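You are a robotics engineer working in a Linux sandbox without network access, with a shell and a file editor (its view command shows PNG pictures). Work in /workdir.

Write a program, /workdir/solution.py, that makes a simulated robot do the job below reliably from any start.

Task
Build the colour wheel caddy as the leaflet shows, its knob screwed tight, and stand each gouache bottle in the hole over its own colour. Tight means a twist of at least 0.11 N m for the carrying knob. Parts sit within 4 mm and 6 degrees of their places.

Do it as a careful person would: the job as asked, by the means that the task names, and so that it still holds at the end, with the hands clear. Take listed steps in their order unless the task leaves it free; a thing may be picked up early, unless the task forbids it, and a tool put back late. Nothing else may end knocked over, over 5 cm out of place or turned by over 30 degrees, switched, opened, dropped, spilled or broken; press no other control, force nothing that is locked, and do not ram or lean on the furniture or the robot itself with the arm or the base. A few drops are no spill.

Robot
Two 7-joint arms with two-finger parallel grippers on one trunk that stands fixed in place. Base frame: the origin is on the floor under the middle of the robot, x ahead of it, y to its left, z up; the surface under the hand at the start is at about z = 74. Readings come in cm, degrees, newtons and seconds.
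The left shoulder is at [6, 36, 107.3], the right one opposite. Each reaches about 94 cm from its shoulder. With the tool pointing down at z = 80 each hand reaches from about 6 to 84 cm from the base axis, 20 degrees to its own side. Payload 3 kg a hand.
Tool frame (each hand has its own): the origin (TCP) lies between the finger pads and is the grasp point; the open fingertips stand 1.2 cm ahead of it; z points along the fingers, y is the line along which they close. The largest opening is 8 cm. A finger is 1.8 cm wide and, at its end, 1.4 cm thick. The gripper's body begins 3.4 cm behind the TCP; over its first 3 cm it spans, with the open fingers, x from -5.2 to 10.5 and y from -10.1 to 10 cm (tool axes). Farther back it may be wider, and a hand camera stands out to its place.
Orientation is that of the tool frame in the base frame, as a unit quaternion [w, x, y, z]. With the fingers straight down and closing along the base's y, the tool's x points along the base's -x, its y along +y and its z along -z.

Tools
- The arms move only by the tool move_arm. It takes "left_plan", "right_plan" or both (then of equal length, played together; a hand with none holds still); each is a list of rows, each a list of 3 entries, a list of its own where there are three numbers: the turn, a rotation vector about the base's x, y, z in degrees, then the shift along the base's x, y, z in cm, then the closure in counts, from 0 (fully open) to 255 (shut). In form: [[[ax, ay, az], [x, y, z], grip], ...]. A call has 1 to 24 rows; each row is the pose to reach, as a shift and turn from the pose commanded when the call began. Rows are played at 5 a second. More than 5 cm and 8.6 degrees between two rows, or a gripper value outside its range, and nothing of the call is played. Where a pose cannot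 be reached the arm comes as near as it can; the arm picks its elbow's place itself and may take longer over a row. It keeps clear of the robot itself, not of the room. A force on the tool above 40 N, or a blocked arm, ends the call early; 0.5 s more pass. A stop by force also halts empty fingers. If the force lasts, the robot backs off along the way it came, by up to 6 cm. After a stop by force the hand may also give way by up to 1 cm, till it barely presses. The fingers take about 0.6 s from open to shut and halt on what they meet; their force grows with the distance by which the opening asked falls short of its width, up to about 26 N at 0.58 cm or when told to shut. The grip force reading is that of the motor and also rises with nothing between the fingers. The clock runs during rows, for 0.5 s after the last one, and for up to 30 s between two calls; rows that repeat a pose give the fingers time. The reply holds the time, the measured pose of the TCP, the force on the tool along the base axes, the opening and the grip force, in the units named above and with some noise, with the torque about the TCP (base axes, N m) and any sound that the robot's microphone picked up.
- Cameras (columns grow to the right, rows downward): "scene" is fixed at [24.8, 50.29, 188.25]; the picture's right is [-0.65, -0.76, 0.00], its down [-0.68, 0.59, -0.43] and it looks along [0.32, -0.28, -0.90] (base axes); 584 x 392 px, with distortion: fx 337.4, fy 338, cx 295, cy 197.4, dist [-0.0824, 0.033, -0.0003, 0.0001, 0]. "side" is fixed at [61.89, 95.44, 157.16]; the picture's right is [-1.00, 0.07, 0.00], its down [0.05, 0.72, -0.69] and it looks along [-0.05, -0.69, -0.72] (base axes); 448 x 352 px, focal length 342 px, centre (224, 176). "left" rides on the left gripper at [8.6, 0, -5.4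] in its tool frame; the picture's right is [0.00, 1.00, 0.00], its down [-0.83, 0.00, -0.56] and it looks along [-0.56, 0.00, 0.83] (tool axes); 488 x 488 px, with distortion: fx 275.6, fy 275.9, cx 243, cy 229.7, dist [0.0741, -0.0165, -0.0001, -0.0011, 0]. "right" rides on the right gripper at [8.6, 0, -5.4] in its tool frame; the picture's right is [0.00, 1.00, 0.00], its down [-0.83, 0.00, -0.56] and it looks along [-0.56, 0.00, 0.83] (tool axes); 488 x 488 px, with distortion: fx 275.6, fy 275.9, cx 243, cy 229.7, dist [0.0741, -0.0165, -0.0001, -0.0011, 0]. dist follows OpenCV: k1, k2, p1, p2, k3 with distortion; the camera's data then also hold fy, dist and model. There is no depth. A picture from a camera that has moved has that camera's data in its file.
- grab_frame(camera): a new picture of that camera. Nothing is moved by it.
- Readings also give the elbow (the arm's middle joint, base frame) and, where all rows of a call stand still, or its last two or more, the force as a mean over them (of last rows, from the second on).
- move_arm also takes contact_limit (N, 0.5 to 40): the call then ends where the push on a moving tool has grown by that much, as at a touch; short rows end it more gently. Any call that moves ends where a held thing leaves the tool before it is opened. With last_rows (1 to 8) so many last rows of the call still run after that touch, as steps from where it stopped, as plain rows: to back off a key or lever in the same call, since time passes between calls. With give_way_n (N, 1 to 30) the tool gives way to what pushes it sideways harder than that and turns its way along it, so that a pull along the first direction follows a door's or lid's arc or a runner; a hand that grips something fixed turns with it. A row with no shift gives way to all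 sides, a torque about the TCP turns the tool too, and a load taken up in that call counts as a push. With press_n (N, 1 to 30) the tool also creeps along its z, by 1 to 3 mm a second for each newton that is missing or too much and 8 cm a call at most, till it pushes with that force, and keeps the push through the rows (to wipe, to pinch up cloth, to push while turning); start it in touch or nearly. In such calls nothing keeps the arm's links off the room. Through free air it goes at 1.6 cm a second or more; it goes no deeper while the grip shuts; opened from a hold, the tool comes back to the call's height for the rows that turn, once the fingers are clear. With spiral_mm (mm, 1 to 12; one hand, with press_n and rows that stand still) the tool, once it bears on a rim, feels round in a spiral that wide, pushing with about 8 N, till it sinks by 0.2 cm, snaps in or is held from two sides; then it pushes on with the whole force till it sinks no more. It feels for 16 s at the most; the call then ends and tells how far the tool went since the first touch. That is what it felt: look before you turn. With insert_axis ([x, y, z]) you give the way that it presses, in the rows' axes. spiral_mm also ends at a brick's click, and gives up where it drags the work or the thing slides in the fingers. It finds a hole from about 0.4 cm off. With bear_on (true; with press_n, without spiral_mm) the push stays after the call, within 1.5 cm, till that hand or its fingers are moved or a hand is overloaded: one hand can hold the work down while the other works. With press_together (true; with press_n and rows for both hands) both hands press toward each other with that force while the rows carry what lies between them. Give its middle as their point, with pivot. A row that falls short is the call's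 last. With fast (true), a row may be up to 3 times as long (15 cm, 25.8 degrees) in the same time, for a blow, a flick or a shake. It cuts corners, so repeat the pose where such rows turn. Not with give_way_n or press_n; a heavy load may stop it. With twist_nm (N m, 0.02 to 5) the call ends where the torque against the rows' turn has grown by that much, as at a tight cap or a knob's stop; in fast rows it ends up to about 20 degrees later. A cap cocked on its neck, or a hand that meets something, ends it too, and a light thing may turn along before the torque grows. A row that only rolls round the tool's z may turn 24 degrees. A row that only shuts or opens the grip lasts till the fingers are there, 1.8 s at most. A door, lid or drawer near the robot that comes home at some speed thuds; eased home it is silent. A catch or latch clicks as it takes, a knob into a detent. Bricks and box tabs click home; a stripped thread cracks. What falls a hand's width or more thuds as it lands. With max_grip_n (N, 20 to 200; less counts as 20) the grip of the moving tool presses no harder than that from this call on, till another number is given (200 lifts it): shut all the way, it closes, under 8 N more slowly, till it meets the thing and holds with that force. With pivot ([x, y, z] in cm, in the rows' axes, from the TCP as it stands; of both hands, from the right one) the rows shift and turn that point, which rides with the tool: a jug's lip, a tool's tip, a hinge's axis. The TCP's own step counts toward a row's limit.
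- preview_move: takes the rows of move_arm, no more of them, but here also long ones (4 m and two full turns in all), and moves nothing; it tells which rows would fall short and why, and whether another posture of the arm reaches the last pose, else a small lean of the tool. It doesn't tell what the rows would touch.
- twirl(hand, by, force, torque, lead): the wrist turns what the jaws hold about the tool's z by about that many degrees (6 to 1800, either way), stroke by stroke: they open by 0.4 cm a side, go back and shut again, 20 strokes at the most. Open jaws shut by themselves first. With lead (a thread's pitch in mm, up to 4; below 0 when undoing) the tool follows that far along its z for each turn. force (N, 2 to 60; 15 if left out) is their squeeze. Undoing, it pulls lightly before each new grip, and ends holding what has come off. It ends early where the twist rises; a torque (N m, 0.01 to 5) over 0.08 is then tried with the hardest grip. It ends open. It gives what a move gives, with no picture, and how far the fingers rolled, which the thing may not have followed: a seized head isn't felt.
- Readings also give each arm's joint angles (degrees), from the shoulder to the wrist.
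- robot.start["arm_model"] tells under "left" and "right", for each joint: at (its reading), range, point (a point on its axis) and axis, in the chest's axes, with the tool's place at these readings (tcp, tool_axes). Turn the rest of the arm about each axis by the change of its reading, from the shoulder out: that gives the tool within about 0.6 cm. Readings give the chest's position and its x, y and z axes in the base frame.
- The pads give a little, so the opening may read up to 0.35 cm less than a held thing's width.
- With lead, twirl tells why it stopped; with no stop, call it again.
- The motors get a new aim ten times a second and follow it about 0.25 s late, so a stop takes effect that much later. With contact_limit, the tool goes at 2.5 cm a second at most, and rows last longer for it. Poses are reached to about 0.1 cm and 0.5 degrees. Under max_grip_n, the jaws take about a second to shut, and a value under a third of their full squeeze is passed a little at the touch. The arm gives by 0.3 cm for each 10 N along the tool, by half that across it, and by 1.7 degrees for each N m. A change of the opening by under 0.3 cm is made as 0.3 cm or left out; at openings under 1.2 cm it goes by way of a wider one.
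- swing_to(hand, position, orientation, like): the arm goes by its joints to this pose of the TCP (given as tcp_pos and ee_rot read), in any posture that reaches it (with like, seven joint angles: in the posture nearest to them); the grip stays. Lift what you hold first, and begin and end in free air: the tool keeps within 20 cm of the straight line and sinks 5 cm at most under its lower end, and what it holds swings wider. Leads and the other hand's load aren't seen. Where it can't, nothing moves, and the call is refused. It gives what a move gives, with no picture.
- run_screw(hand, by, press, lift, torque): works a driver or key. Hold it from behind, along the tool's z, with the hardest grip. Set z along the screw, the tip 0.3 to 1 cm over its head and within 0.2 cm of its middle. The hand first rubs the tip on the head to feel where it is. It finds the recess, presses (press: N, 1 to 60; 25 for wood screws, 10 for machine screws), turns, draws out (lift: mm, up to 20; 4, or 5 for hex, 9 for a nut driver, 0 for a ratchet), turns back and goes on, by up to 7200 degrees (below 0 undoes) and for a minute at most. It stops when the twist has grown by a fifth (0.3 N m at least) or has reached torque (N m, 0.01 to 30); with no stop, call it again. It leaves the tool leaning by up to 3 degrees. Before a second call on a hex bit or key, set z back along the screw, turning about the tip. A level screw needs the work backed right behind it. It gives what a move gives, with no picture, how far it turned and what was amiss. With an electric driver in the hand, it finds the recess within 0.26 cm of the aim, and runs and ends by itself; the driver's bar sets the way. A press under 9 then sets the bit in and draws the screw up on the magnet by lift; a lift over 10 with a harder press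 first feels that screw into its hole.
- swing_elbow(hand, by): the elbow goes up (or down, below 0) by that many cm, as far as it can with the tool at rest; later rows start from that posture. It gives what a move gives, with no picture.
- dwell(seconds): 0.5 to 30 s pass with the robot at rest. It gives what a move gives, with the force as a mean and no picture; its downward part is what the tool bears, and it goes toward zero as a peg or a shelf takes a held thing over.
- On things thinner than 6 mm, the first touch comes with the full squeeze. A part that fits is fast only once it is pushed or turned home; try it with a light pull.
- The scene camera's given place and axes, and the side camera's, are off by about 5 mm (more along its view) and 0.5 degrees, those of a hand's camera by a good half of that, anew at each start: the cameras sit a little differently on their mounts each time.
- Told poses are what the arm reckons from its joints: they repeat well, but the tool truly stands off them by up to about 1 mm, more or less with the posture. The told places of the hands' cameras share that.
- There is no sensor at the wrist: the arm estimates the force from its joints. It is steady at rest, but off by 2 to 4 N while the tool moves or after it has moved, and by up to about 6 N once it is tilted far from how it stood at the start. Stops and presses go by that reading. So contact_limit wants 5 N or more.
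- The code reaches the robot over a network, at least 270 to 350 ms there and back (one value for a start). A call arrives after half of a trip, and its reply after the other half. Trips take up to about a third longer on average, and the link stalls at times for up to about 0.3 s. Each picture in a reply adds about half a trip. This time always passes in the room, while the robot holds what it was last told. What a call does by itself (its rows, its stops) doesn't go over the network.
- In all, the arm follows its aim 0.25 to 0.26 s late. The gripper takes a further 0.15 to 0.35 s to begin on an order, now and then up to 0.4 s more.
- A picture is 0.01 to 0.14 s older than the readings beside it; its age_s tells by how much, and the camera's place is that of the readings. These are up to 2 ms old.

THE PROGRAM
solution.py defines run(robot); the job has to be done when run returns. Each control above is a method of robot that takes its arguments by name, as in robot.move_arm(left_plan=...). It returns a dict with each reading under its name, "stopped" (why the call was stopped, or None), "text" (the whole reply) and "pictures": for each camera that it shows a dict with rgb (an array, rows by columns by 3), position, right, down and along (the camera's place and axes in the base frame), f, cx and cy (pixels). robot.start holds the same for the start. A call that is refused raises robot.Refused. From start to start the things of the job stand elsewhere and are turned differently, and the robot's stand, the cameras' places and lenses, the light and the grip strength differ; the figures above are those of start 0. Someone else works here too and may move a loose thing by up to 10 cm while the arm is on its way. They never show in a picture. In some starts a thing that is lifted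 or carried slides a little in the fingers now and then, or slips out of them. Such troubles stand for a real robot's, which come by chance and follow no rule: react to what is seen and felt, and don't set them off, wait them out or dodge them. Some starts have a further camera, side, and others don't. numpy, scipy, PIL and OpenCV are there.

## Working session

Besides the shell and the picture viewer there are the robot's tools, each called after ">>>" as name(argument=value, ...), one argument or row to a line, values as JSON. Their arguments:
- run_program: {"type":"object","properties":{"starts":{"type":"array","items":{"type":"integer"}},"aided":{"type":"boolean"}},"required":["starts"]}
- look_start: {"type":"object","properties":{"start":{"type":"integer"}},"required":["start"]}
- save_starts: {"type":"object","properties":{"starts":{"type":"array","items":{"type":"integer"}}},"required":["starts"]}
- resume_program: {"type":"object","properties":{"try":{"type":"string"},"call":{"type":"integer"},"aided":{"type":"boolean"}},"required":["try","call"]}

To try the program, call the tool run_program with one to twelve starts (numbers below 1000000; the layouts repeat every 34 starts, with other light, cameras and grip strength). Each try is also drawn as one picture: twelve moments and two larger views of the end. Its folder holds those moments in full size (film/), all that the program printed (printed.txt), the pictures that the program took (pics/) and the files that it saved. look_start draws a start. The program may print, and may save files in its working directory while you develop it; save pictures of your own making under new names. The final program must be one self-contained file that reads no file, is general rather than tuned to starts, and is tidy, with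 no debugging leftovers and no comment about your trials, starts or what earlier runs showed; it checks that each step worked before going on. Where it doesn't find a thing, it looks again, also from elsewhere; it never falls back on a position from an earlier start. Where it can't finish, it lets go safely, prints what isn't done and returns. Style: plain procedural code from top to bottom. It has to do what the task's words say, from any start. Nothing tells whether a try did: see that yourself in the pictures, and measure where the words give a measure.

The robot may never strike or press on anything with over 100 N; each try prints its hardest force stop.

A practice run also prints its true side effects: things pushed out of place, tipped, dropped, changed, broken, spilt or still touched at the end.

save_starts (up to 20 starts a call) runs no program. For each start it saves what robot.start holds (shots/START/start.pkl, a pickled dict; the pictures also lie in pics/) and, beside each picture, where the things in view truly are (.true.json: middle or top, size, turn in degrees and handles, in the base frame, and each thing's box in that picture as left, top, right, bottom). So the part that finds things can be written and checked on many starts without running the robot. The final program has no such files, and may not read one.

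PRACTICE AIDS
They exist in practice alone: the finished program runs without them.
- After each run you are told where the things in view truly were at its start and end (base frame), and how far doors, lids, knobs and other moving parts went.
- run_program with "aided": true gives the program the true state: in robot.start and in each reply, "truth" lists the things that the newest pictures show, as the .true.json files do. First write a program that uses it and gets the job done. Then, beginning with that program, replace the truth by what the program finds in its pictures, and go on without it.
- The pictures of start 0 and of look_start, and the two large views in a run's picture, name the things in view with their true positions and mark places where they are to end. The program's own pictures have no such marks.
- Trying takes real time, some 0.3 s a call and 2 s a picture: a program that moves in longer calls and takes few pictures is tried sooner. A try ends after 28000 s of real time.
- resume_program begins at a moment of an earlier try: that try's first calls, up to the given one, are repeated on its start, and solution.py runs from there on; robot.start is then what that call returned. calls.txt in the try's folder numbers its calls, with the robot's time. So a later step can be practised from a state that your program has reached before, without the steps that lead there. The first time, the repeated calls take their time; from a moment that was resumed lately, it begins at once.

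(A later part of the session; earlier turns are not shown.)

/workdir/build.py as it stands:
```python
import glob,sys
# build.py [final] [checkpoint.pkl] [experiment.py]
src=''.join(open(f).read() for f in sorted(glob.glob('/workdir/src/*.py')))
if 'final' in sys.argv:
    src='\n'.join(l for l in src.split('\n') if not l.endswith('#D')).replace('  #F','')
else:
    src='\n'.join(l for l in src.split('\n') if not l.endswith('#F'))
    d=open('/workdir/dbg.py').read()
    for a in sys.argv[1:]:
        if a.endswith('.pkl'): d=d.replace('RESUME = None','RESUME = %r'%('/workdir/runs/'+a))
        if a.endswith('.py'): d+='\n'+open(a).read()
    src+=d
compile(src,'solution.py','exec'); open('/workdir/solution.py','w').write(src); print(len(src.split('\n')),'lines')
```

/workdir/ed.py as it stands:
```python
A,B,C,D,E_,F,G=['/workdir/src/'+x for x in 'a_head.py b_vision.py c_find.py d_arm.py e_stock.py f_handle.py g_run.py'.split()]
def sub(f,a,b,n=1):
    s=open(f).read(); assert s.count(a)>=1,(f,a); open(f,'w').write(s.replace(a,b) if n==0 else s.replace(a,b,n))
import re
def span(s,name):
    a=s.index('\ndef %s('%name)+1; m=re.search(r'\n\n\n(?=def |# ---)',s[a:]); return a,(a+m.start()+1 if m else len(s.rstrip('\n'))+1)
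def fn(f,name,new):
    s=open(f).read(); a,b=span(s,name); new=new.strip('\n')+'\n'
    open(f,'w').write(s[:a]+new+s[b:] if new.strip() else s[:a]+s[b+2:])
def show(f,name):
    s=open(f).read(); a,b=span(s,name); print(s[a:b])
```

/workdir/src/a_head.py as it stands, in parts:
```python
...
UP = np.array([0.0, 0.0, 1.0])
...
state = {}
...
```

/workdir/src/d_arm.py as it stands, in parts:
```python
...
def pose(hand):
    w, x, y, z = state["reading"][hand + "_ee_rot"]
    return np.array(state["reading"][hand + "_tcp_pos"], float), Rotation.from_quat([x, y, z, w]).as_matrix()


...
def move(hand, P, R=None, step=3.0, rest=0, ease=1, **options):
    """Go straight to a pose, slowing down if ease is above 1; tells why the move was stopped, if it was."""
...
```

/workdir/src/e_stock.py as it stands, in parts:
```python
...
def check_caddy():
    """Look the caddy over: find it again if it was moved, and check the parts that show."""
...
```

```bash
cd /workdir && cat src/f_handle.py | sed -n 330,640p
```

```text
    if not np.isfinite(cost.min()):
        raise RuntimeError(f"no way to set the {goal['kind']} down as it is held")
    note("release cost %.2f" % cost.min())  #D
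    return P[cost.argmin()], R[cost.argmin()]


def let_go(hand, rise):
    state["held"] = None
    set_opening(hand, opening(hand) + 0.1 + RELEASE_SLACK)
    free_move(hand, pose(hand)[0] + 2.5 * UP, None, 0.9)
    free_move(hand, pose(hand)[0] + (rise - 2.5) * UP)


def press_down(hand, P, R):
    """Lower the tool toward a pose and a little past it, until what it holds bears on something."""
    for _ in range(5):
        before = pose(hand)[0][2]
        target = flat(P) + max(P[2] - 0.7, before - 2.6) * UP
        move(hand, target, R, 0.11, contact_limit=6)
        if before - pose(hand)[0][2] < 0.08:
            break
    return pose(hand)[0][2] - P[2]


def set_down(hand, goal):
    """Stand or lay the held thing on the desk."""
    P, R = choose_release(hand, goal)
    travel(hand, P + 5 * UP, R)
    for height in (3, 0.7):
        check_hold(hand)
        P, R = tool_for(hand, goal, R)
        move(hand, P + height * UP, R, 0.4, contact_limit=7)
    press_down(hand, P, R)
    note("touch down", pose(hand)[0] - P)  #D
    held = state["held"]
    thing = dict(held, c=goal["c"], R=goal["R"], moves=held.get("moves", 0) + 1, covered=False, faint=False, cramped=False, inspected=False)
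    state["loose"].append(thing)
    let_go(hand, 7)
    follow(thing, [look(hand)], 0.8)


def rolling_poses(thing, way, yaw, width):
    """Tool poses that set the fingers onto or behind a lying thing, and how far under its top they reach."""
    centre = point_on(thing, {"pillar": 2.8, "bottle": 3.4, "knob": 3.6}[thing["kind"]] * UP)
    behind, pitch, spin = (a.ravel() for a in np.meshgrid(np.arange(0, 3.3, 0.4), np.arange(-50, 51, 10), [yaw, yaw + 180]))
    R = np.array([tool_axes(heading(way) + s, p) for p, s in zip(pitch, spin)])
    P = centre - behind[:, None] * way + 6 * UP
    points, room = hand_points(width)
    for _ in range(70):
        tips = placed(P - 0.1 * UP, R, points[room < 0.2])
        P[:, 2] -= 0.1 * (np.minimum(solid_distance(tips, solids_of([thing])), tips[..., 2] - support(tips) - 0.3).min(1) > 0.1)
    return P, R, rim_points(thing)[:, 2].max() - tips[..., 2].min(1)


def rolling_plan(thing, ignored=()):
    """A way to roll a lying thing toward free room or toward the robot, or None."""
    if thing["kind"] == "plate" or not 60 < tilt(thing) < 120 or thing.get("rolls", 0) > 7:
        return None
    thing.update(levelled(thing))
    rest, best = others(thing, *ignored), dict(cost=np.inf)
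    axis = point_on(thing, np.linspace(0, length(thing["kind"]), 5)[:, None] * UP)
    for way, (yaw, width, dislike) in product((thing["R"][:, 1], -thing["R"][:, 1]), ((0, 1.8, 0), (90, 0, 6))):
        path = axis + np.arange(9)[:, None, None] * way
        gaps = np.minimum(solid_distance(path, solids_of(rest)), 0.6 * leaflet_distance(path)).min(1)
        steps = ground(path[:, :, None] + np.outer([-3.4, 3.4], way)).max((1, 2)) > ground(path).max(1)
        reach = np.min([norm(flat(path[:, 2] - shoulder(h))) for h in HANDS], axis=0)
        cloth = np.maximum(on_grid(state["cloth"], path[:, :, None] + np.outer([-4.2, 4.2], way)) - state["desk"], 0).max(2).min(1)
        merit = 2 * np.minimum(gaps, 4.5) - np.maximum(reach - 80, 0) - 3 * steps - 0.5 * cloth ** 2 - 0.1 * np.arange(9)
        merit[np.minimum.accumulate(gaps) < min(gaps[0], 2) - 0.1] = -np.inf
        P, R, bite = rolling_poses(thing, way, yaw, width)
        for hand, far in product(HANDS, {merit.argmax(), merit[:4].argmax(), merit[:2].argmax()} - {0}):
            shifts = np.where(bite > 0.8, far + 0.3, min(2 * far, 4))[:, None] * way
            cost = sum(pose_costs(hand, P + share * shifts, R, width, rest, 5) for share in (0, 0.5, 1)) / 3
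            cost += np.where(bite < -0.35, np.inf, dislike - 4 * np.minimum(bite, 1.6) - merit[far])
            k = cost.argmin()
            if cost[k] < best["cost"]:
                best = dict(cost=cost[k], hand=hand, P=P[k], R=R[k], shift=shifts[k], bite=bite[k], width=width)
    return best if np.isfinite(best["cost"]) else None


def roll_aside(thing, plan):
    note("PLAN roll aside", thing["kind"], thing.get("paint"), middle(thing), {k: v for k, v in plan.items() if k != "R"}, plan["R"][:, 2])  #D
    hand, P, R, on_top = plan["hand"], plan["P"], plan["R"], plan["bite"] < 0.8
    make_way_for(hand)
    travel(hand, P + 4 * UP, R)
    set_opening(hand, plan["width"])
    move(hand, P + UP, R, 0.5, contact_limit=6)
    move(hand, P - 0.6 * on_top * UP, R, 0.1, contact_limit=6)
    if on_top:
        move(hand, pose(hand)[0] - 0.3 * UP, R, 0.1)
    climb = max(ground(middle(thing) + plan["shift"]) - ground(middle(thing)), 0)
    for target in pose(hand)[0] + np.outer([0.5, 1], plan["shift"]) + 0.6 * climb * UP:
        if move(hand, target, R, 0.15, contact_limit=27 if climb else 18):
            break
    free_move(hand, pose(hand)[0] + 5 * UP, R, 1)
    thing.update(c=thing["c"] + flat(pose(hand)[0] - P) / (1 + on_top), inspected=False, rolls=thing.get("rolls", 0) + 1)


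def put_aside(hand):
    """Get the held thing safely onto the desk, in a plainer way each time that fails."""
    held = state["held"]
    held["asides"] += 1
    spots = free_spots(in_room(held, *pose(hand)))
    on_desk = abs(held["home"]["c"][2] - state["desk"]) < 1.5
    goals = [held["home"]] * bool(tilt(held["home"]) < 5 and on_desk) + [stood_at(held["kind"], spot) for spot in spots]
    goals += [laid_at(held["kind"], spot, yaw) for spot in spots for yaw in (0, 180) if held["kind"] != "plate"]
    for goal in goals[held["asides"] - 1:] * (held["asides"] < 3):
        if np.isfinite(release_costs(hand, goal)[0].min()):
            return set_down(hand, goal)
    P, R = pose(hand)
    for spot in spots[:held["asides"] < 4]:
        thing = in_room(held, P, R)
        travel(hand, P + spot - flat(middle(thing)) + (9 - rim_points(thing)[:, 2].min()) * UP, R)
    lower_and_let_go(hand)


def lower_and_let_go(hand):
    move(hand, flat(pose(hand)[0]) + state["desk"] * UP, step=0.4, contact_limit=6)
    let_go(hand, 7)


# ---------------------------------------------------------------- fitting the parts

def aim_for(hand, slot, R):
    """The tool pose that seats the held part, measured anew in one picture."""
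    view = check_hold(hand)
    if not measure_caddy([view], [in_room(state["held"], view["P"], view["R"])]):
        raise RuntimeError("the caddy is not where it was")
    goal = seat(slot)
    if slot in HUE:
        hole = point_on(state["plate"], polar(BOTTLE_RING, 45 * list(HUE).index(slot)))
        goal["c"] = goal["c"] + 0.5 * flat(hole - goal["c"])
    return tool_for(hand, goal, R)


def feel_in(hand, P, R, depth, doubt):
    """Lower the held part to a tool pose; where it meets a rim and has not slid, try the likeliest place that is still untried.

    It is in if it stops less than depth short, or a little more while it stands clearly higher at another place.
    """
    places = 0.1 * patch(-3, 3.1, -3, 3.1)
    odds = 1 / (1 + (norm(places) / doubt) ** 2) ** 2
    targets, shorts, held = [P], [], state["held"]
    while True:
        shorts.append(press_down(hand, targets[-1], R))
        note("feel", targets[-1] - P, "at", pose(hand)[0] - P, "tool", flat(pose(hand)[0] - P) @ unit(np.c_[np.cross(R[:, 1], UP), R[:, 1]].T).T, state["reading"][hand + "_wrist_force"])  #D
        home = np.clip(max(shorts) - 0.22, depth, 1.22 * depth)
        if shorts[-1] < home or len(shorts) == 9:
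            return shorts[-1] < home or max(shorts) < 1.22 * depth
        check_hold(hand)
        if norm(state["held"]["c"] - held["c"]) > 0.25:
            part = in_room(state["held"], *pose(hand))
            return part["c"][2] - in_room(held, P, R)["c"][2] < depth and tilt(part) < 2
        odds *= ramp(norm(places - flat(pose(hand)[0] - P)), 0.2 * doubt, 0.9 * doubt) + 0.05
        odds *= 0.4 + 0.6 * ramp(norm(places - flat(targets[-1] - P)), 0, 0.08)
        targets.append(targets[np.argmin(shorts)] if min(shorts) < home else P + places[odds.argmax()])
        for height in (0.6, 0.3):
            move(hand, targets[-1] + (shorts[-1] + height) * UP, R, 0.3)


def roll(hand, angle, step, **options):
    """Turn the tool clockwise on the spot; tells how far it went."""
    count, before = int(np.ceil(abs(angle) / step)), heading(pose(hand)[1][:, 0])
    rows = [[[0, 0, -angle * k / count], [0, 0, 0], state["grip"][hand]] for k in range(1, count + 1)]
    stopped = rows and command("move_arm", **{hand + "_plan": rows}, **options)["stopped"]
    return (before - heading(pose(hand)[1][:, 0]) + 20) % 360 - 20 if stopped else angle


def wrist_room(hand, way):
    """How far the wrist can still turn clockwise (1) or back (-1), in whole facets of the knob."""
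    model = state["arms"][hand]
    way *= np.sign(np.dot(model["axis"][6], model["tool_axes"][2]))
    room = way * (model["range"][6][int(way > 0)] - state["reading"][hand + "_joint angles"][6])
    return np.clip(45 * ((room - 10) // 45), 0, 270)


def screw_stroke(hand):
    """Turn the gripped knob on, pressing so that the base cannot turn along; true once it is tight, as two slow turns confirm."""
    stroke = wrist_room(hand, 1)
    turned = roll(hand, stroke, 11.25, press_n=10, twist_nm=KNOB_TWIST)
    tight = bool(turned < stroke - 18) and all(roll(hand, more, 2, press_n=14, twist_nm=KNOB_TWIST) < 0.8 * more for more in (20, 10))
    note("stroke", stroke, turned, tight, brief("knob", "base"))  #D
    state["screwing"] = hand, heading(pose(hand)[1][:, 1]) - heading(state["base"]["R"][:, 1])
    return tight


def grip_knob(wind_back):
    """Take the knob on the caddy by the same facets as before; tells with which hand."""
    hand, width = state["screwing"][0], grip_width("knob", KNOB_GRIP)

    def grip_pose():
        yaw = heading(state["base"]["R"][:, 0]) + state["screwing"][1]
        now = heading(pose(hand)[1][:, 1]) - 90
        return point_on(seat("knob"), (KNOB_GRIP + 0.2) * UP), tool_axes(now + wrap(yaw - now, 45))

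    make_way_for(hand)
    if norm(flat(pose(hand)[0] - grip_pose()[0])) > 1:
        travel(hand, grip_pose()[0] + 6 * UP, tool_axes(heading(state["base"]["c"] - shoulder(hand))))
    set_opening(hand, width + 1.3)
    roll(hand, -wrist_room(hand, -1) * wind_back, 22.5)
    if not measure_caddy([look(hand)]):
        raise RuntimeError("the caddy is not where it was")
    P, R = grip_pose()
    for rise in (0.3, 0):
        free_move(hand, P + rise * UP, R, 1)
    shut(hand)
    if opening(hand) < width - 0.8:
        state["built"].remove("knob")
        let_go(hand, 6)
        raise RuntimeError("the knob is not on the caddy")
    return hand


def tighten():
    """Screw the knob down stroke by stroke."""
    for _ in range(12):
        hand = grip_knob(True)
        state["tight"] = screw_stroke(hand)
        if state["tight"]:
            break
    let_go(hand, 6)
    if not state["tight"]:
        raise RuntimeError("the knob is not tight yet")


def grip_rod(shift):
    """Take the base by the top of its rod, in a way that also serves after a shift; tells with which hand."""
    R = np.array([tool_axes(yaw, pitch) for yaw in range(0, 360, 15) for pitch in (0, 15, -15)])
    P = np.tile(point_on(state["base"], ROD_GRIP * UP), (len(R), 1))
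    costs = {h: pose_costs(h, P, R, 2.4, all_things(), 7) + pose_costs(h, P + shift, R, 2.4, state["loose"], 7) for h in HANDS}
    hand = min(HANDS, key=lambda h: costs[h].min())
    if not np.isfinite(costs[hand].min()):
        raise RuntimeError("there is no way to take the base")
    R = R[costs[hand].argmin()]
    make_way_for(hand)
    travel(hand, P[0] + 6 * UP, R)
    set_opening(hand, 2.4)
    if not measure_caddy([look(hand)]):
        raise RuntimeError("the caddy is not where it was")
    for rise in (1.5, 0):
        move(hand, point_on(state["base"], (ROD_GRIP + rise) * UP), R, 0.6, contact_limit=9)
    shut(hand)
    if opening(hand) < 0.25:
        let_go(hand, 6)
        raise RuntimeError("the grip on the base's rod missed")
    return hand


def easier_place():
    """The nearest free place on the board where a hand gets at all of the caddy's holes and at what lies cramped beside it."""
    here, radius = state["base"]["c"], 11.4 * state["scale"]
    places = here + 5 * patch(-2, 2.1, -2, 2.1)
    ways = here + np.linspace(0.2, 1, 5)[:, None, None] * (places - here) - UP
    solids = solids_of([t for t in state["loose"] if not t.get("cramped")])
    free = solid_distance(ways[:, :, None] + polar(radius, np.arange(36) * 10.0), solids).min((0, 2)) > 1.2
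    free &= (np.ptp(ground(places[:, None] + polar(radius, np.arange(8) * 45.0)), axis=1) == 0) & (holder_distance(places) > radius + 0.5)
    too_far = np.min([norm(flat(places - shoulder(h))) for h in HANDS], axis=0) - EASY_REACH
    faults = [too_far + 1, 16 - leaflet_distance(places)] + [t["cramped"] - norm(flat(places - middle(t))) for t in state["loose"] if t.get("cramped")]
    cost = norm(places - here) + 3 * np.maximum(np.max(faults, axis=0), 0)
    return places[np.where(free | (norm(places - here) < 0.1), cost, np.inf).argmin()]


def carry_caddy(place):
    """Raise the caddy just off the board by its knob or rod, and set it down at a place nearby."""
    state["carries"] += 1
    hand = grip_knob(False) if state["tight"] else grip_rod(flat(place - state["base"]["c"]))
    state.setdefault("caddy home", state["base"]["c"])
    (P, R), shift = pose(hand), flat(place - state["base"]["c"])
    for target, step in ((P + 0.7 * UP, 0.25), (P + shift + 0.7 * UP, 0.6)):
        if move(hand, target, R, step):
            break
    move(hand, flat(pose(hand)[0]) + P[2] * UP, R, 0.15, contact_limit=20)
    state["base"] = dict(state["base"], c=state["base"]["c"] + flat(pose(hand)[0] - P))
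    note("carried", shift, pose(hand)[0] - P)  #D
    let_go(hand, 6)
    check_caddy()


def put_in(hand, slot):
    """Bring the held part over its place in the caddy, lower it home and let go while it bears there."""
    rim, depth = {"pillar": (PEG, 0.35), "plate": (length("base") - PILLAR_BODY, 0.35), "knob": (1.2, 0.93 * state["scale"]),
                  "bottle": (POCKET_DEPTH + PILLAR_BODY + PLATE_THICK, 0.35)}[kind_of(slot)]
    rim *= state["scale"]
    P, R = choose_release(hand, seat(slot))
    travel(hand, P + (rim + 4) * UP, R)
    for doubt in (0.1, 0.15):
        P, R = aim_for(hand, slot, R)
        for height in (2.2, 1.2):
            move(hand, P + (rim + height) * UP, R, 0.3 * height, contact_limit=8)
        P, R = aim_for(hand, slot, R)
        for height in (0.75, 0.4):
            move(hand, P + (rim + height) * UP, R, 0.25, contact_limit=8)
        if feel_in(hand, P, R, depth, doubt):
            break
        move(hand, flat(pose(hand)[0]) + (P[2] + rim + 3) * UP, R, 0.5)
    else:
        raise RuntimeError(f"the {kind_of(slot)} does not go in")
    if slot == "knob":
        screw_stroke(hand)
    state["built"].append(slot)
    let_go(hand, 6)
    views = [look(hand)]
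    free_move(hand, pose(hand)[0] + 6 * UP)
    views.append(look(hand))
    if not (measure_caddy(views) and check_seat(slot, views)):
        raise RuntimeError(f"the {kind_of(slot)} does not sit in its place")
```

```bash
cd /workdir && cat src/e_stock.py
```

```text
# ---------------------------------------------------------------- what is where

def kind_of(slot):
    return "bottle" if slot in HUE else slot.split()[0]


def seat(slot):
    """The place of a part in the caddy."""
    if slot in HUE:
        local = polar(BOTTLE_RING, 45 * list(HUE).index(slot)) - POCKET_DEPTH * UP
    elif slot in PILLARS:
        local = polar(PIN_RING, 45 + 90 * PILLARS.index(slot)) - PEG * UP
    else:
        local = (PILLAR_BODY + PLATE_THICK + BOSS * (slot == "knob")) * UP
    return make(kind_of(slot), point_on(state["base"], local), state["base"]["R"], slot=slot, score=0.8)


def caddy():
    return [state["base"]] + [seat(slot) for slot in state["built"]] if state["base"] else []


def others(*things):
    return [t for t in all_things() if not any(t is u or t.get("slot", 0) == u.get("slot", 1) for u in things)]


def loose(kind):
    return [t for t in state["loose"] if t["kind"] == kind]


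def lacking(kind):
    return sum(kind_of(slot) == kind for slot in SLOTS if slot not in state["built"]) - len(loose(kind))


def on_base(thing):
    return norm(flat(middle(thing) - state["base"]["c"])) < BASE_APOTHEM + 7 * (thing["kind"] == "plate")


def stray_plates():
    """The loose plate, if it lies on the base or the pillars."""
    return [plate for plate in loose("plate") if on_base(plate)]


def forget(thing):
    state["loose"] = [t for t in state["loose"] if t is not thing]


def is_there(thing, views, rest):
    """Whether the views bear out a fitted thing."""
    if thing["kind"] == "bottle" and tilt(thing) > 30:
        paint = max(mean_likeness(side_colours(thing, views, rest, *band), thing["paint"]) for band in ((0.3, 0.9), (4.6, 6.8)))
        return thing["score"] > 0.33 and paint > (0.12 if thing["score"] > 0.52 else 0.4)
    if thing["kind"] == "pillar":
        floats = tilt(thing) < 3 and thing["c"][2] > support(middle(thing)) + 0.9
        return thing["score"] > 0.36 and not floats and solid_distance(middle(thing)[None], solids_of(rest))[0] > 0.3 * (thing["score"] < 0.6)
    return thing["score"] > 0.42


def in_sight(thing, views):
    ends = point_on(thing, [[0, 0, 0.3], [0, 0, length(thing["kind"]) / 2], [0, 0, length(thing["kind"])]])
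    solids = solids_of(others(thing))
    return [v for v in views if sees(v, ends, solids).sum() > 1 and norm(camera(v)[0] - ends[1]) < 48]


def support(points):
    """The height of the ground, or of the top of what is built, under some points."""
    top = (seat("plate") if "plate" in state["built"] else state["base"])["c"]
    return np.where((norm(flat(points - top)) < BASE_APOTHEM) & (points[..., 2] > top[2] - 1), top[2], ground(points))


def laid_flat(thing):
    """A pillar or bottle that seems to lie on a level top, put exactly there."""
    centre, radius = middle(thing), girth(thing["kind"])
    if thing["kind"] == "knob" or abs(tilt(thing) - 90) > 3 or abs(centre[2] - support(centre) - radius) > 0.25:
        return thing
    R = turn_onto(thing["R"][:, 2], flat(thing["R"][:, 2]))
    return dict(thing, c=flat(centre) + (support(centre) + radius) * UP + R @ (thing["c"] - centre), R=R @ thing["R"])


def follow(thing, views, slack=0.6):
    """Bring a loose thing's pose up to date; false if it is no longer there."""
    rest = others(thing)
    again = refine(thing, views, rest, slack)
    again = polish(again, views, rest) if len(views) > 2 or thing["kind"] == "bottle" and tilt(thing) < 8 else again
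    if not is_there(again, views, rest) and tilt(thing) > 30:
        across = unit(np.cross(thing["R"][:, 2], UP))
        seeds = [dict(thing, c=thing["c"] + k * across) for k in (-2.4, -1.2, 1.2, 2.4)]
        again = max((refine(seed, views, rest, 0.9) for seed in seeds), key=lambda t: t["score"])
    note("follow", thing["kind"], thing.get("paint"), middle(again), "moved", middle(again) - middle(thing), "tilt %.1f score %.2f" % (tilt(again), again["score"]), truth_error(again))  #D
    if is_there(again, views, rest):
        thing.update(laid_flat(again))
    return is_there(again, views, rest)


def name_bottles():
    """Give each loose bottle one of the paints that are still to be placed; green and teal tell how far all hues are off."""
    bottles, paints = loose("bottle"), [p for p in HUE if p not in state["built"]]
    for bottle in bottles:
        state["tints"].update({p: wrap(bottle["hue"] - HUE[p]) for p in ("green", "teal") if abs(wrap(bottle["hue"] - HUE[p])) < 15})
    tint = 0.4 * sum(state["tints"].values())
    misfit = np.array([[wrap(b["hue"] - tint - HUE[p]) ** 2 for p in paints] for b in bottles]).reshape(len(bottles), len(paints))
    named = {i: paints[k] for i, k in zip(*linear_sum_assignment(np.minimum(misfit, 30 ** 2))) if misfit[i, k] < 20 ** 2}
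    for i, bottle in enumerate(bottles):
        bottle["paint"] = named.get(i)
        if i not in named:
            forget(bottle)


def add_bottles(bottles, views):
    for bottle in bottles:
        state["loose"].append(dict(bottle, hue=bottle_hue(bottle, views, all_things())))
    name_bottles()


def unseen_paints():
    return set(HUE) - {bottle["paint"] for bottle in loose("bottle")} - set(state["built"])


def raised_floors():
    """The top of what is built and that of the loose plate, as floors that a dropped part may lie on."""
    floor = support(GRID + 200 * UP)
    plates = [t["c"] for t in loose("plate") if tilt(t) < 3]
    return [np.where(floor > ground(GRID), floor, np.inf)] + [np.where(norm(flat(GRID - c)) < PLATE_APOTHEM, c[2], np.inf) for c in plates]


def find_lacking(views, floors):
    if lacking("plate") and views:
        state["loose"] += find_plate(views, all_things())
    for floor in floors:
        if lacking("bottle"):
            add_bottles(find_standing_bottles(views, all_things(), floor), views)
        for paint in sorted(HUE, key=lambda p: p not in unseen_paints()):
            if any(abs(wrap(HUE[p] - HUE[paint])) < 40 for p in unseen_paints()):
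                add_bottles(find_lying_bottle(views, all_things(), floor, paint), views)
        if lacking("knob"):
            state["loose"] += find_knob(views, all_things(), floor)
    if lacking("pillar"):
        found = sorted((p for floor in floors for p in find_pillars(views, all_things(), floor)), key=lambda p: -p["score"])
        note("pillar scores", [(middle(p)[:2].round(), round(tilt(p)), round(p["score"], 2)) for p in found[:7]])  #D
        found = [p for p in found if p["score"] > 0.48 - 0.04 * state["surveys"] and is_there(p, views, all_things())
                 and all(norm(middle(p) - place) > 1 for place in state["no pillar"])]
        state["loose"] += found[:lacking("pillar")]


def take_stock(views, dropped=False):
    """Check the known loose things against the views, and search the views for those that lack."""
    for thing in list(state["loose"]):
        if len(in_sight(thing, views)) > 1 and not follow(thing, views):
            forget(thing)
    if dropped and views:
        find_in_seats(views)
    if views:
        find_lacking(views, [desk_floor()] + raised_floors() * dropped)
    for thing in state["loose"]:  #D
        note("stock", thing["kind"], thing.get("paint"), "%.0f" % (thing.get("hue") or 0), middle(thing), "tilt %.0f score %.2f" % (tilt(thing), thing["score"]), truth_error(thing))  #D


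def sweep(hand, places, yaw, pitch):
    """Pictures from those of some places over the desk that the hand can get to."""
    R = tool_axes(yaw, pitch)
    P = np.array([[x, y, state["desk"] + 29] for x, y in places], float)
    views, fine = [], np.isfinite(pose_costs(hand, P, np.tile(R, (len(P), 1, 1)), 8, all_things()))
    make_way_for(hand)
    widen(hand)
    for place in P[fine]:
        travel(hand, place, R)
        views.append(look(hand))
    return views


def survey(turned=0):
    """Pictures of the whole desk, taken along the board; each round looks from other places."""
    board, views = state["board"], []
    shift = (0, 7, -6)[turned % 3]
    for hand in HANDS:
        columns = [c for c in np.arange(-52, 53, 17) + shift if (point_on(board, [0, c, 0])[1] > 2) == (hand == "left")]
        rows = [(v + shift / 2, u) for k, u in enumerate(columns) for v in (-27, -9, 8)[::1 - 2 * (k % 2)]]
        places = [(board["c"] + board["R"] @ [v, u, 0])[:2] for v, u in rows]
        if places:
            views += sweep(hand, places, (0, -25, 25)[turned % 3] * SIDE[hand], 5)
    return views


def set_up():
    """Find the base and the furniture, calibrate both hand cameras and take stock of the parts."""
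    state.update(base=None, leaflet=None, loose=[], tints={}, desk=DESK_HEIGHT, scale=0.97, eye={h: np.zeros(6) for h in HANDS},
                 calibrated={h: False for h in HANDS}, white={h: np.array([215.0, 195, 170]) for h in HANDS})
    views = sweep("left", [(46, 42), (66, 42), (66, 18), (48, 10)], 0, 10)
    views += sweep("right", [(48, -10), (66, -6), (66, -30), (46, -30)], 0, 10)
    base = find_base(views)
    if not base:
        views += sweep("right", [(58, -18), (56, 4)], 25, 0) + sweep("left", [(56, 30), (58, 6)], -25, 0)
        base = find_base(views)
    if not base:
        raise RuntimeError("the base was not found")
    for hand in HANDS:
        state["base"] = base
        own = [v for v in views if v["hand"] == hand] + look_at(base["c"], 5, [hand], 26)
        base = calibrate(hand, own, base, hand == HANDS[0])
    state["base"], state["desk"] = base, base["c"][2] - BASE_THICK * state["scale"] - BOARD_THICK
    find_furniture(views)
    views += survey()
    find_furniture(views)
    take_stock(views)
    find_cloth(views, all_things())
    dump("survey", views)  #D
    while state["surveys"] < 2 and any(lacking(kind_of(slot)) for slot in SLOTS):
        state["surveys"] += 1
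        views += survey(state["surveys"])
        take_stock(views)


def search():
    """Look all over the desk, from new places each time, for a thing that has gone missing."""
    state["surveys"] += 1
    take_stock(survey(state["surveys"]), dropped=True)


def measure_caddy(views, carried=()):
    """Bring the poses of the base and of the plate on it up to date; false if they are not where they were."""
    base, reaches = state["base"], (12, 8, 5, 3, 2, 2)
    if "plate" in state["built"]:
        plate = seat("plate")
        found = fit(plate, views, [0.5, 0.5, 0.15], [0, 0, 4], reaches, solids_of(others(plate) + list(carried)))
        note("plate", found["c"] - plate["c"], "%.2f" % wrap(heading(found["R"][:, 0]) - heading(plate["R"][:, 0])), "score %.2f" % found["score"], found["seen"])  #D
        if found["score"] < 0.55:
            return False
        seed = dict(base, c=base["c"] + found["c"] - plate["c"], R=found["R"])
        base = fit(seed, views, [0.1, 0.1, 0.03], [0, 0, 1], (4, 3, 2), solids_of(all_things()[1:] + list(carried)))
        base, state["plate"] = base if base["score"] > 0.6 else dict(seed, score=1), found
    else:
        base = fit(base, views, [0.5, 0.5, 0.15], [0, 0, 4], reaches, solids_of(all_things()[1:] + list(carried)))
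    note("base", base["c"] - state["base"]["c"], "%.2f" % wrap(heading(base["R"][:, 0]) - heading(state["base"]["R"][:, 0])), "score %.2f" % base["score"], base["seen"], truth_error(base))  #D
    if base["score"] > 0.45:
        state["base"] = base
    return base["score"] > 0.45


def fit_at_seat(slot, views):
    part = seat(slot)
    twist, solids = [3, 3, 3 * (slot == "plate")], solids_of(others(part))
    home = fit(part, views, [0.2, 0.2, 0.1], twist, (5, 3, 2, 2), solids)
    seeds = [dict(part, c=part["c"] + rise * UP) for rise in (0, 0.8, 1.6)]
    if home["score"] < 0.6 and part["kind"] in ("pillar", "knob"):
        seeds += [dict(part, R=turn(polar(lean, way))) for lean in (8, 15, 22) for way in range(0, 360, 480 // lean)]
    found = best_fit(seeds, views, [0.2, 0.2, 0.4], twist, (7, 5, 3, 2, 2), solids)
    found = home if home["score"] > 0.9 * found["score"] else found
    note("seated?", slot, middle(found) - middle(part), "tilt %.1f score %.2f" % (tilt(found), found["score"]), found["seen"], truth_error(found))  #D
    return make(part["kind"], found["c"], found["R"], score=found["score"], seen=found["seen"])


def sits(thing, slot):
    off = middle(thing) - middle(seat(slot))
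    return norm(flat(off)) < 0.36 and abs(off[2]) < (1.2 if slot == "knob" else 0.36) and tilt(thing) < 5


def check_seat(slot, views):
    """Whether the views show a part at its place; if not, it counts as loose again."""
    found = fit_at_seat(slot, views)
    if found["seen"] < 30 or found["score"] > 0.4 and sits(found, slot):
        return True
    note("NOT SEATED", slot)  #D
    dump("unseated", views)  #D
    state["built"].remove(slot)
    if found["score"] > 0.5:
        state["loose"].append(dict(found, hue=HUE.get(slot)))
        name_bottles()
    return False


def find_in_seats(views):
    """Look for a lost part in the caddy's open seats; one that is home counts as built unless it fell there."""
    slots = next((step for step in STEPS[:3] if not set(step) <= set(state["built"])), HUE)
    for slot in [s for s in slots if s not in state["built"]]:
        found = fit_at_seat(slot, views)
        if not lacking(kind_of(slot)) or found["score"] < 0.55 or found["seen"] < 60:
            continue
        if slot in HUE:
            found["hue"] = bottle_hue(found, views, all_things())
        state["loose"].append(found)
        name_bottles()
        if found["kind"] not in ("knob", state["fallen"]) and found.get("paint", slot) == slot and sits(found, slot):
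            forget(found)
            state["built"].append(slot)


def check_caddy():
    """Look the caddy over: find it again if it was moved, and check the parts that show."""
    views = look_at(state["base"]["c"] + 3 * UP, 3, height=29)
    if not measure_caddy(views):
        views += look_at(state["base"]["c"], 4, height=36)
        state["base"] = find_base(views) or state["base"]
        if not measure_caddy(views) and "plate" in state["built"]:
            check_seat("plate", views)
        if not measure_caddy(views):
            raise RuntimeError("the caddy was not found again")
    fixed = PILLARS * bool("plate" in state["built"] or stray_plates()) + ("plate", "knob") * state["tight"]
    for slot in [s for s in state["built"] if s not in fixed]:
        check_seat(slot, views)
    return views
```

```bash
cd /workdir && cp -r src src_bak14 && cat > /tmp/p.py <<'EOF'
from ed import *
sub(F, '''    if not state["tight"]:
        raise RuntimeError("the knob is not tight yet")
''', '''    if not state["tight"]:
        raise RuntimeError("the knob is not tight yet")
    check_caddy()
''')
sub(F, "move(hand, pose(hand)[0] - 0.3 * UP, R, 0.1)", "move(hand, pose(hand)[0] - 0.25 * UP, R, 0.1)")
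EOF
PYTHONPATH=. python3 /tmp/p.py && python3 build.py && diff -r src src_bak14
```

```text
2337 lines
diff -r src/f_handle.py src_bak14/f_handle.py
419c419
<         move(hand, pose(hand)[0] - 0.25 * UP, R, 0.1)
---
>         move(hand, pose(hand)[0] - 0.3 * UP, R, 0.1)
553d552
<     check_caddy()
```

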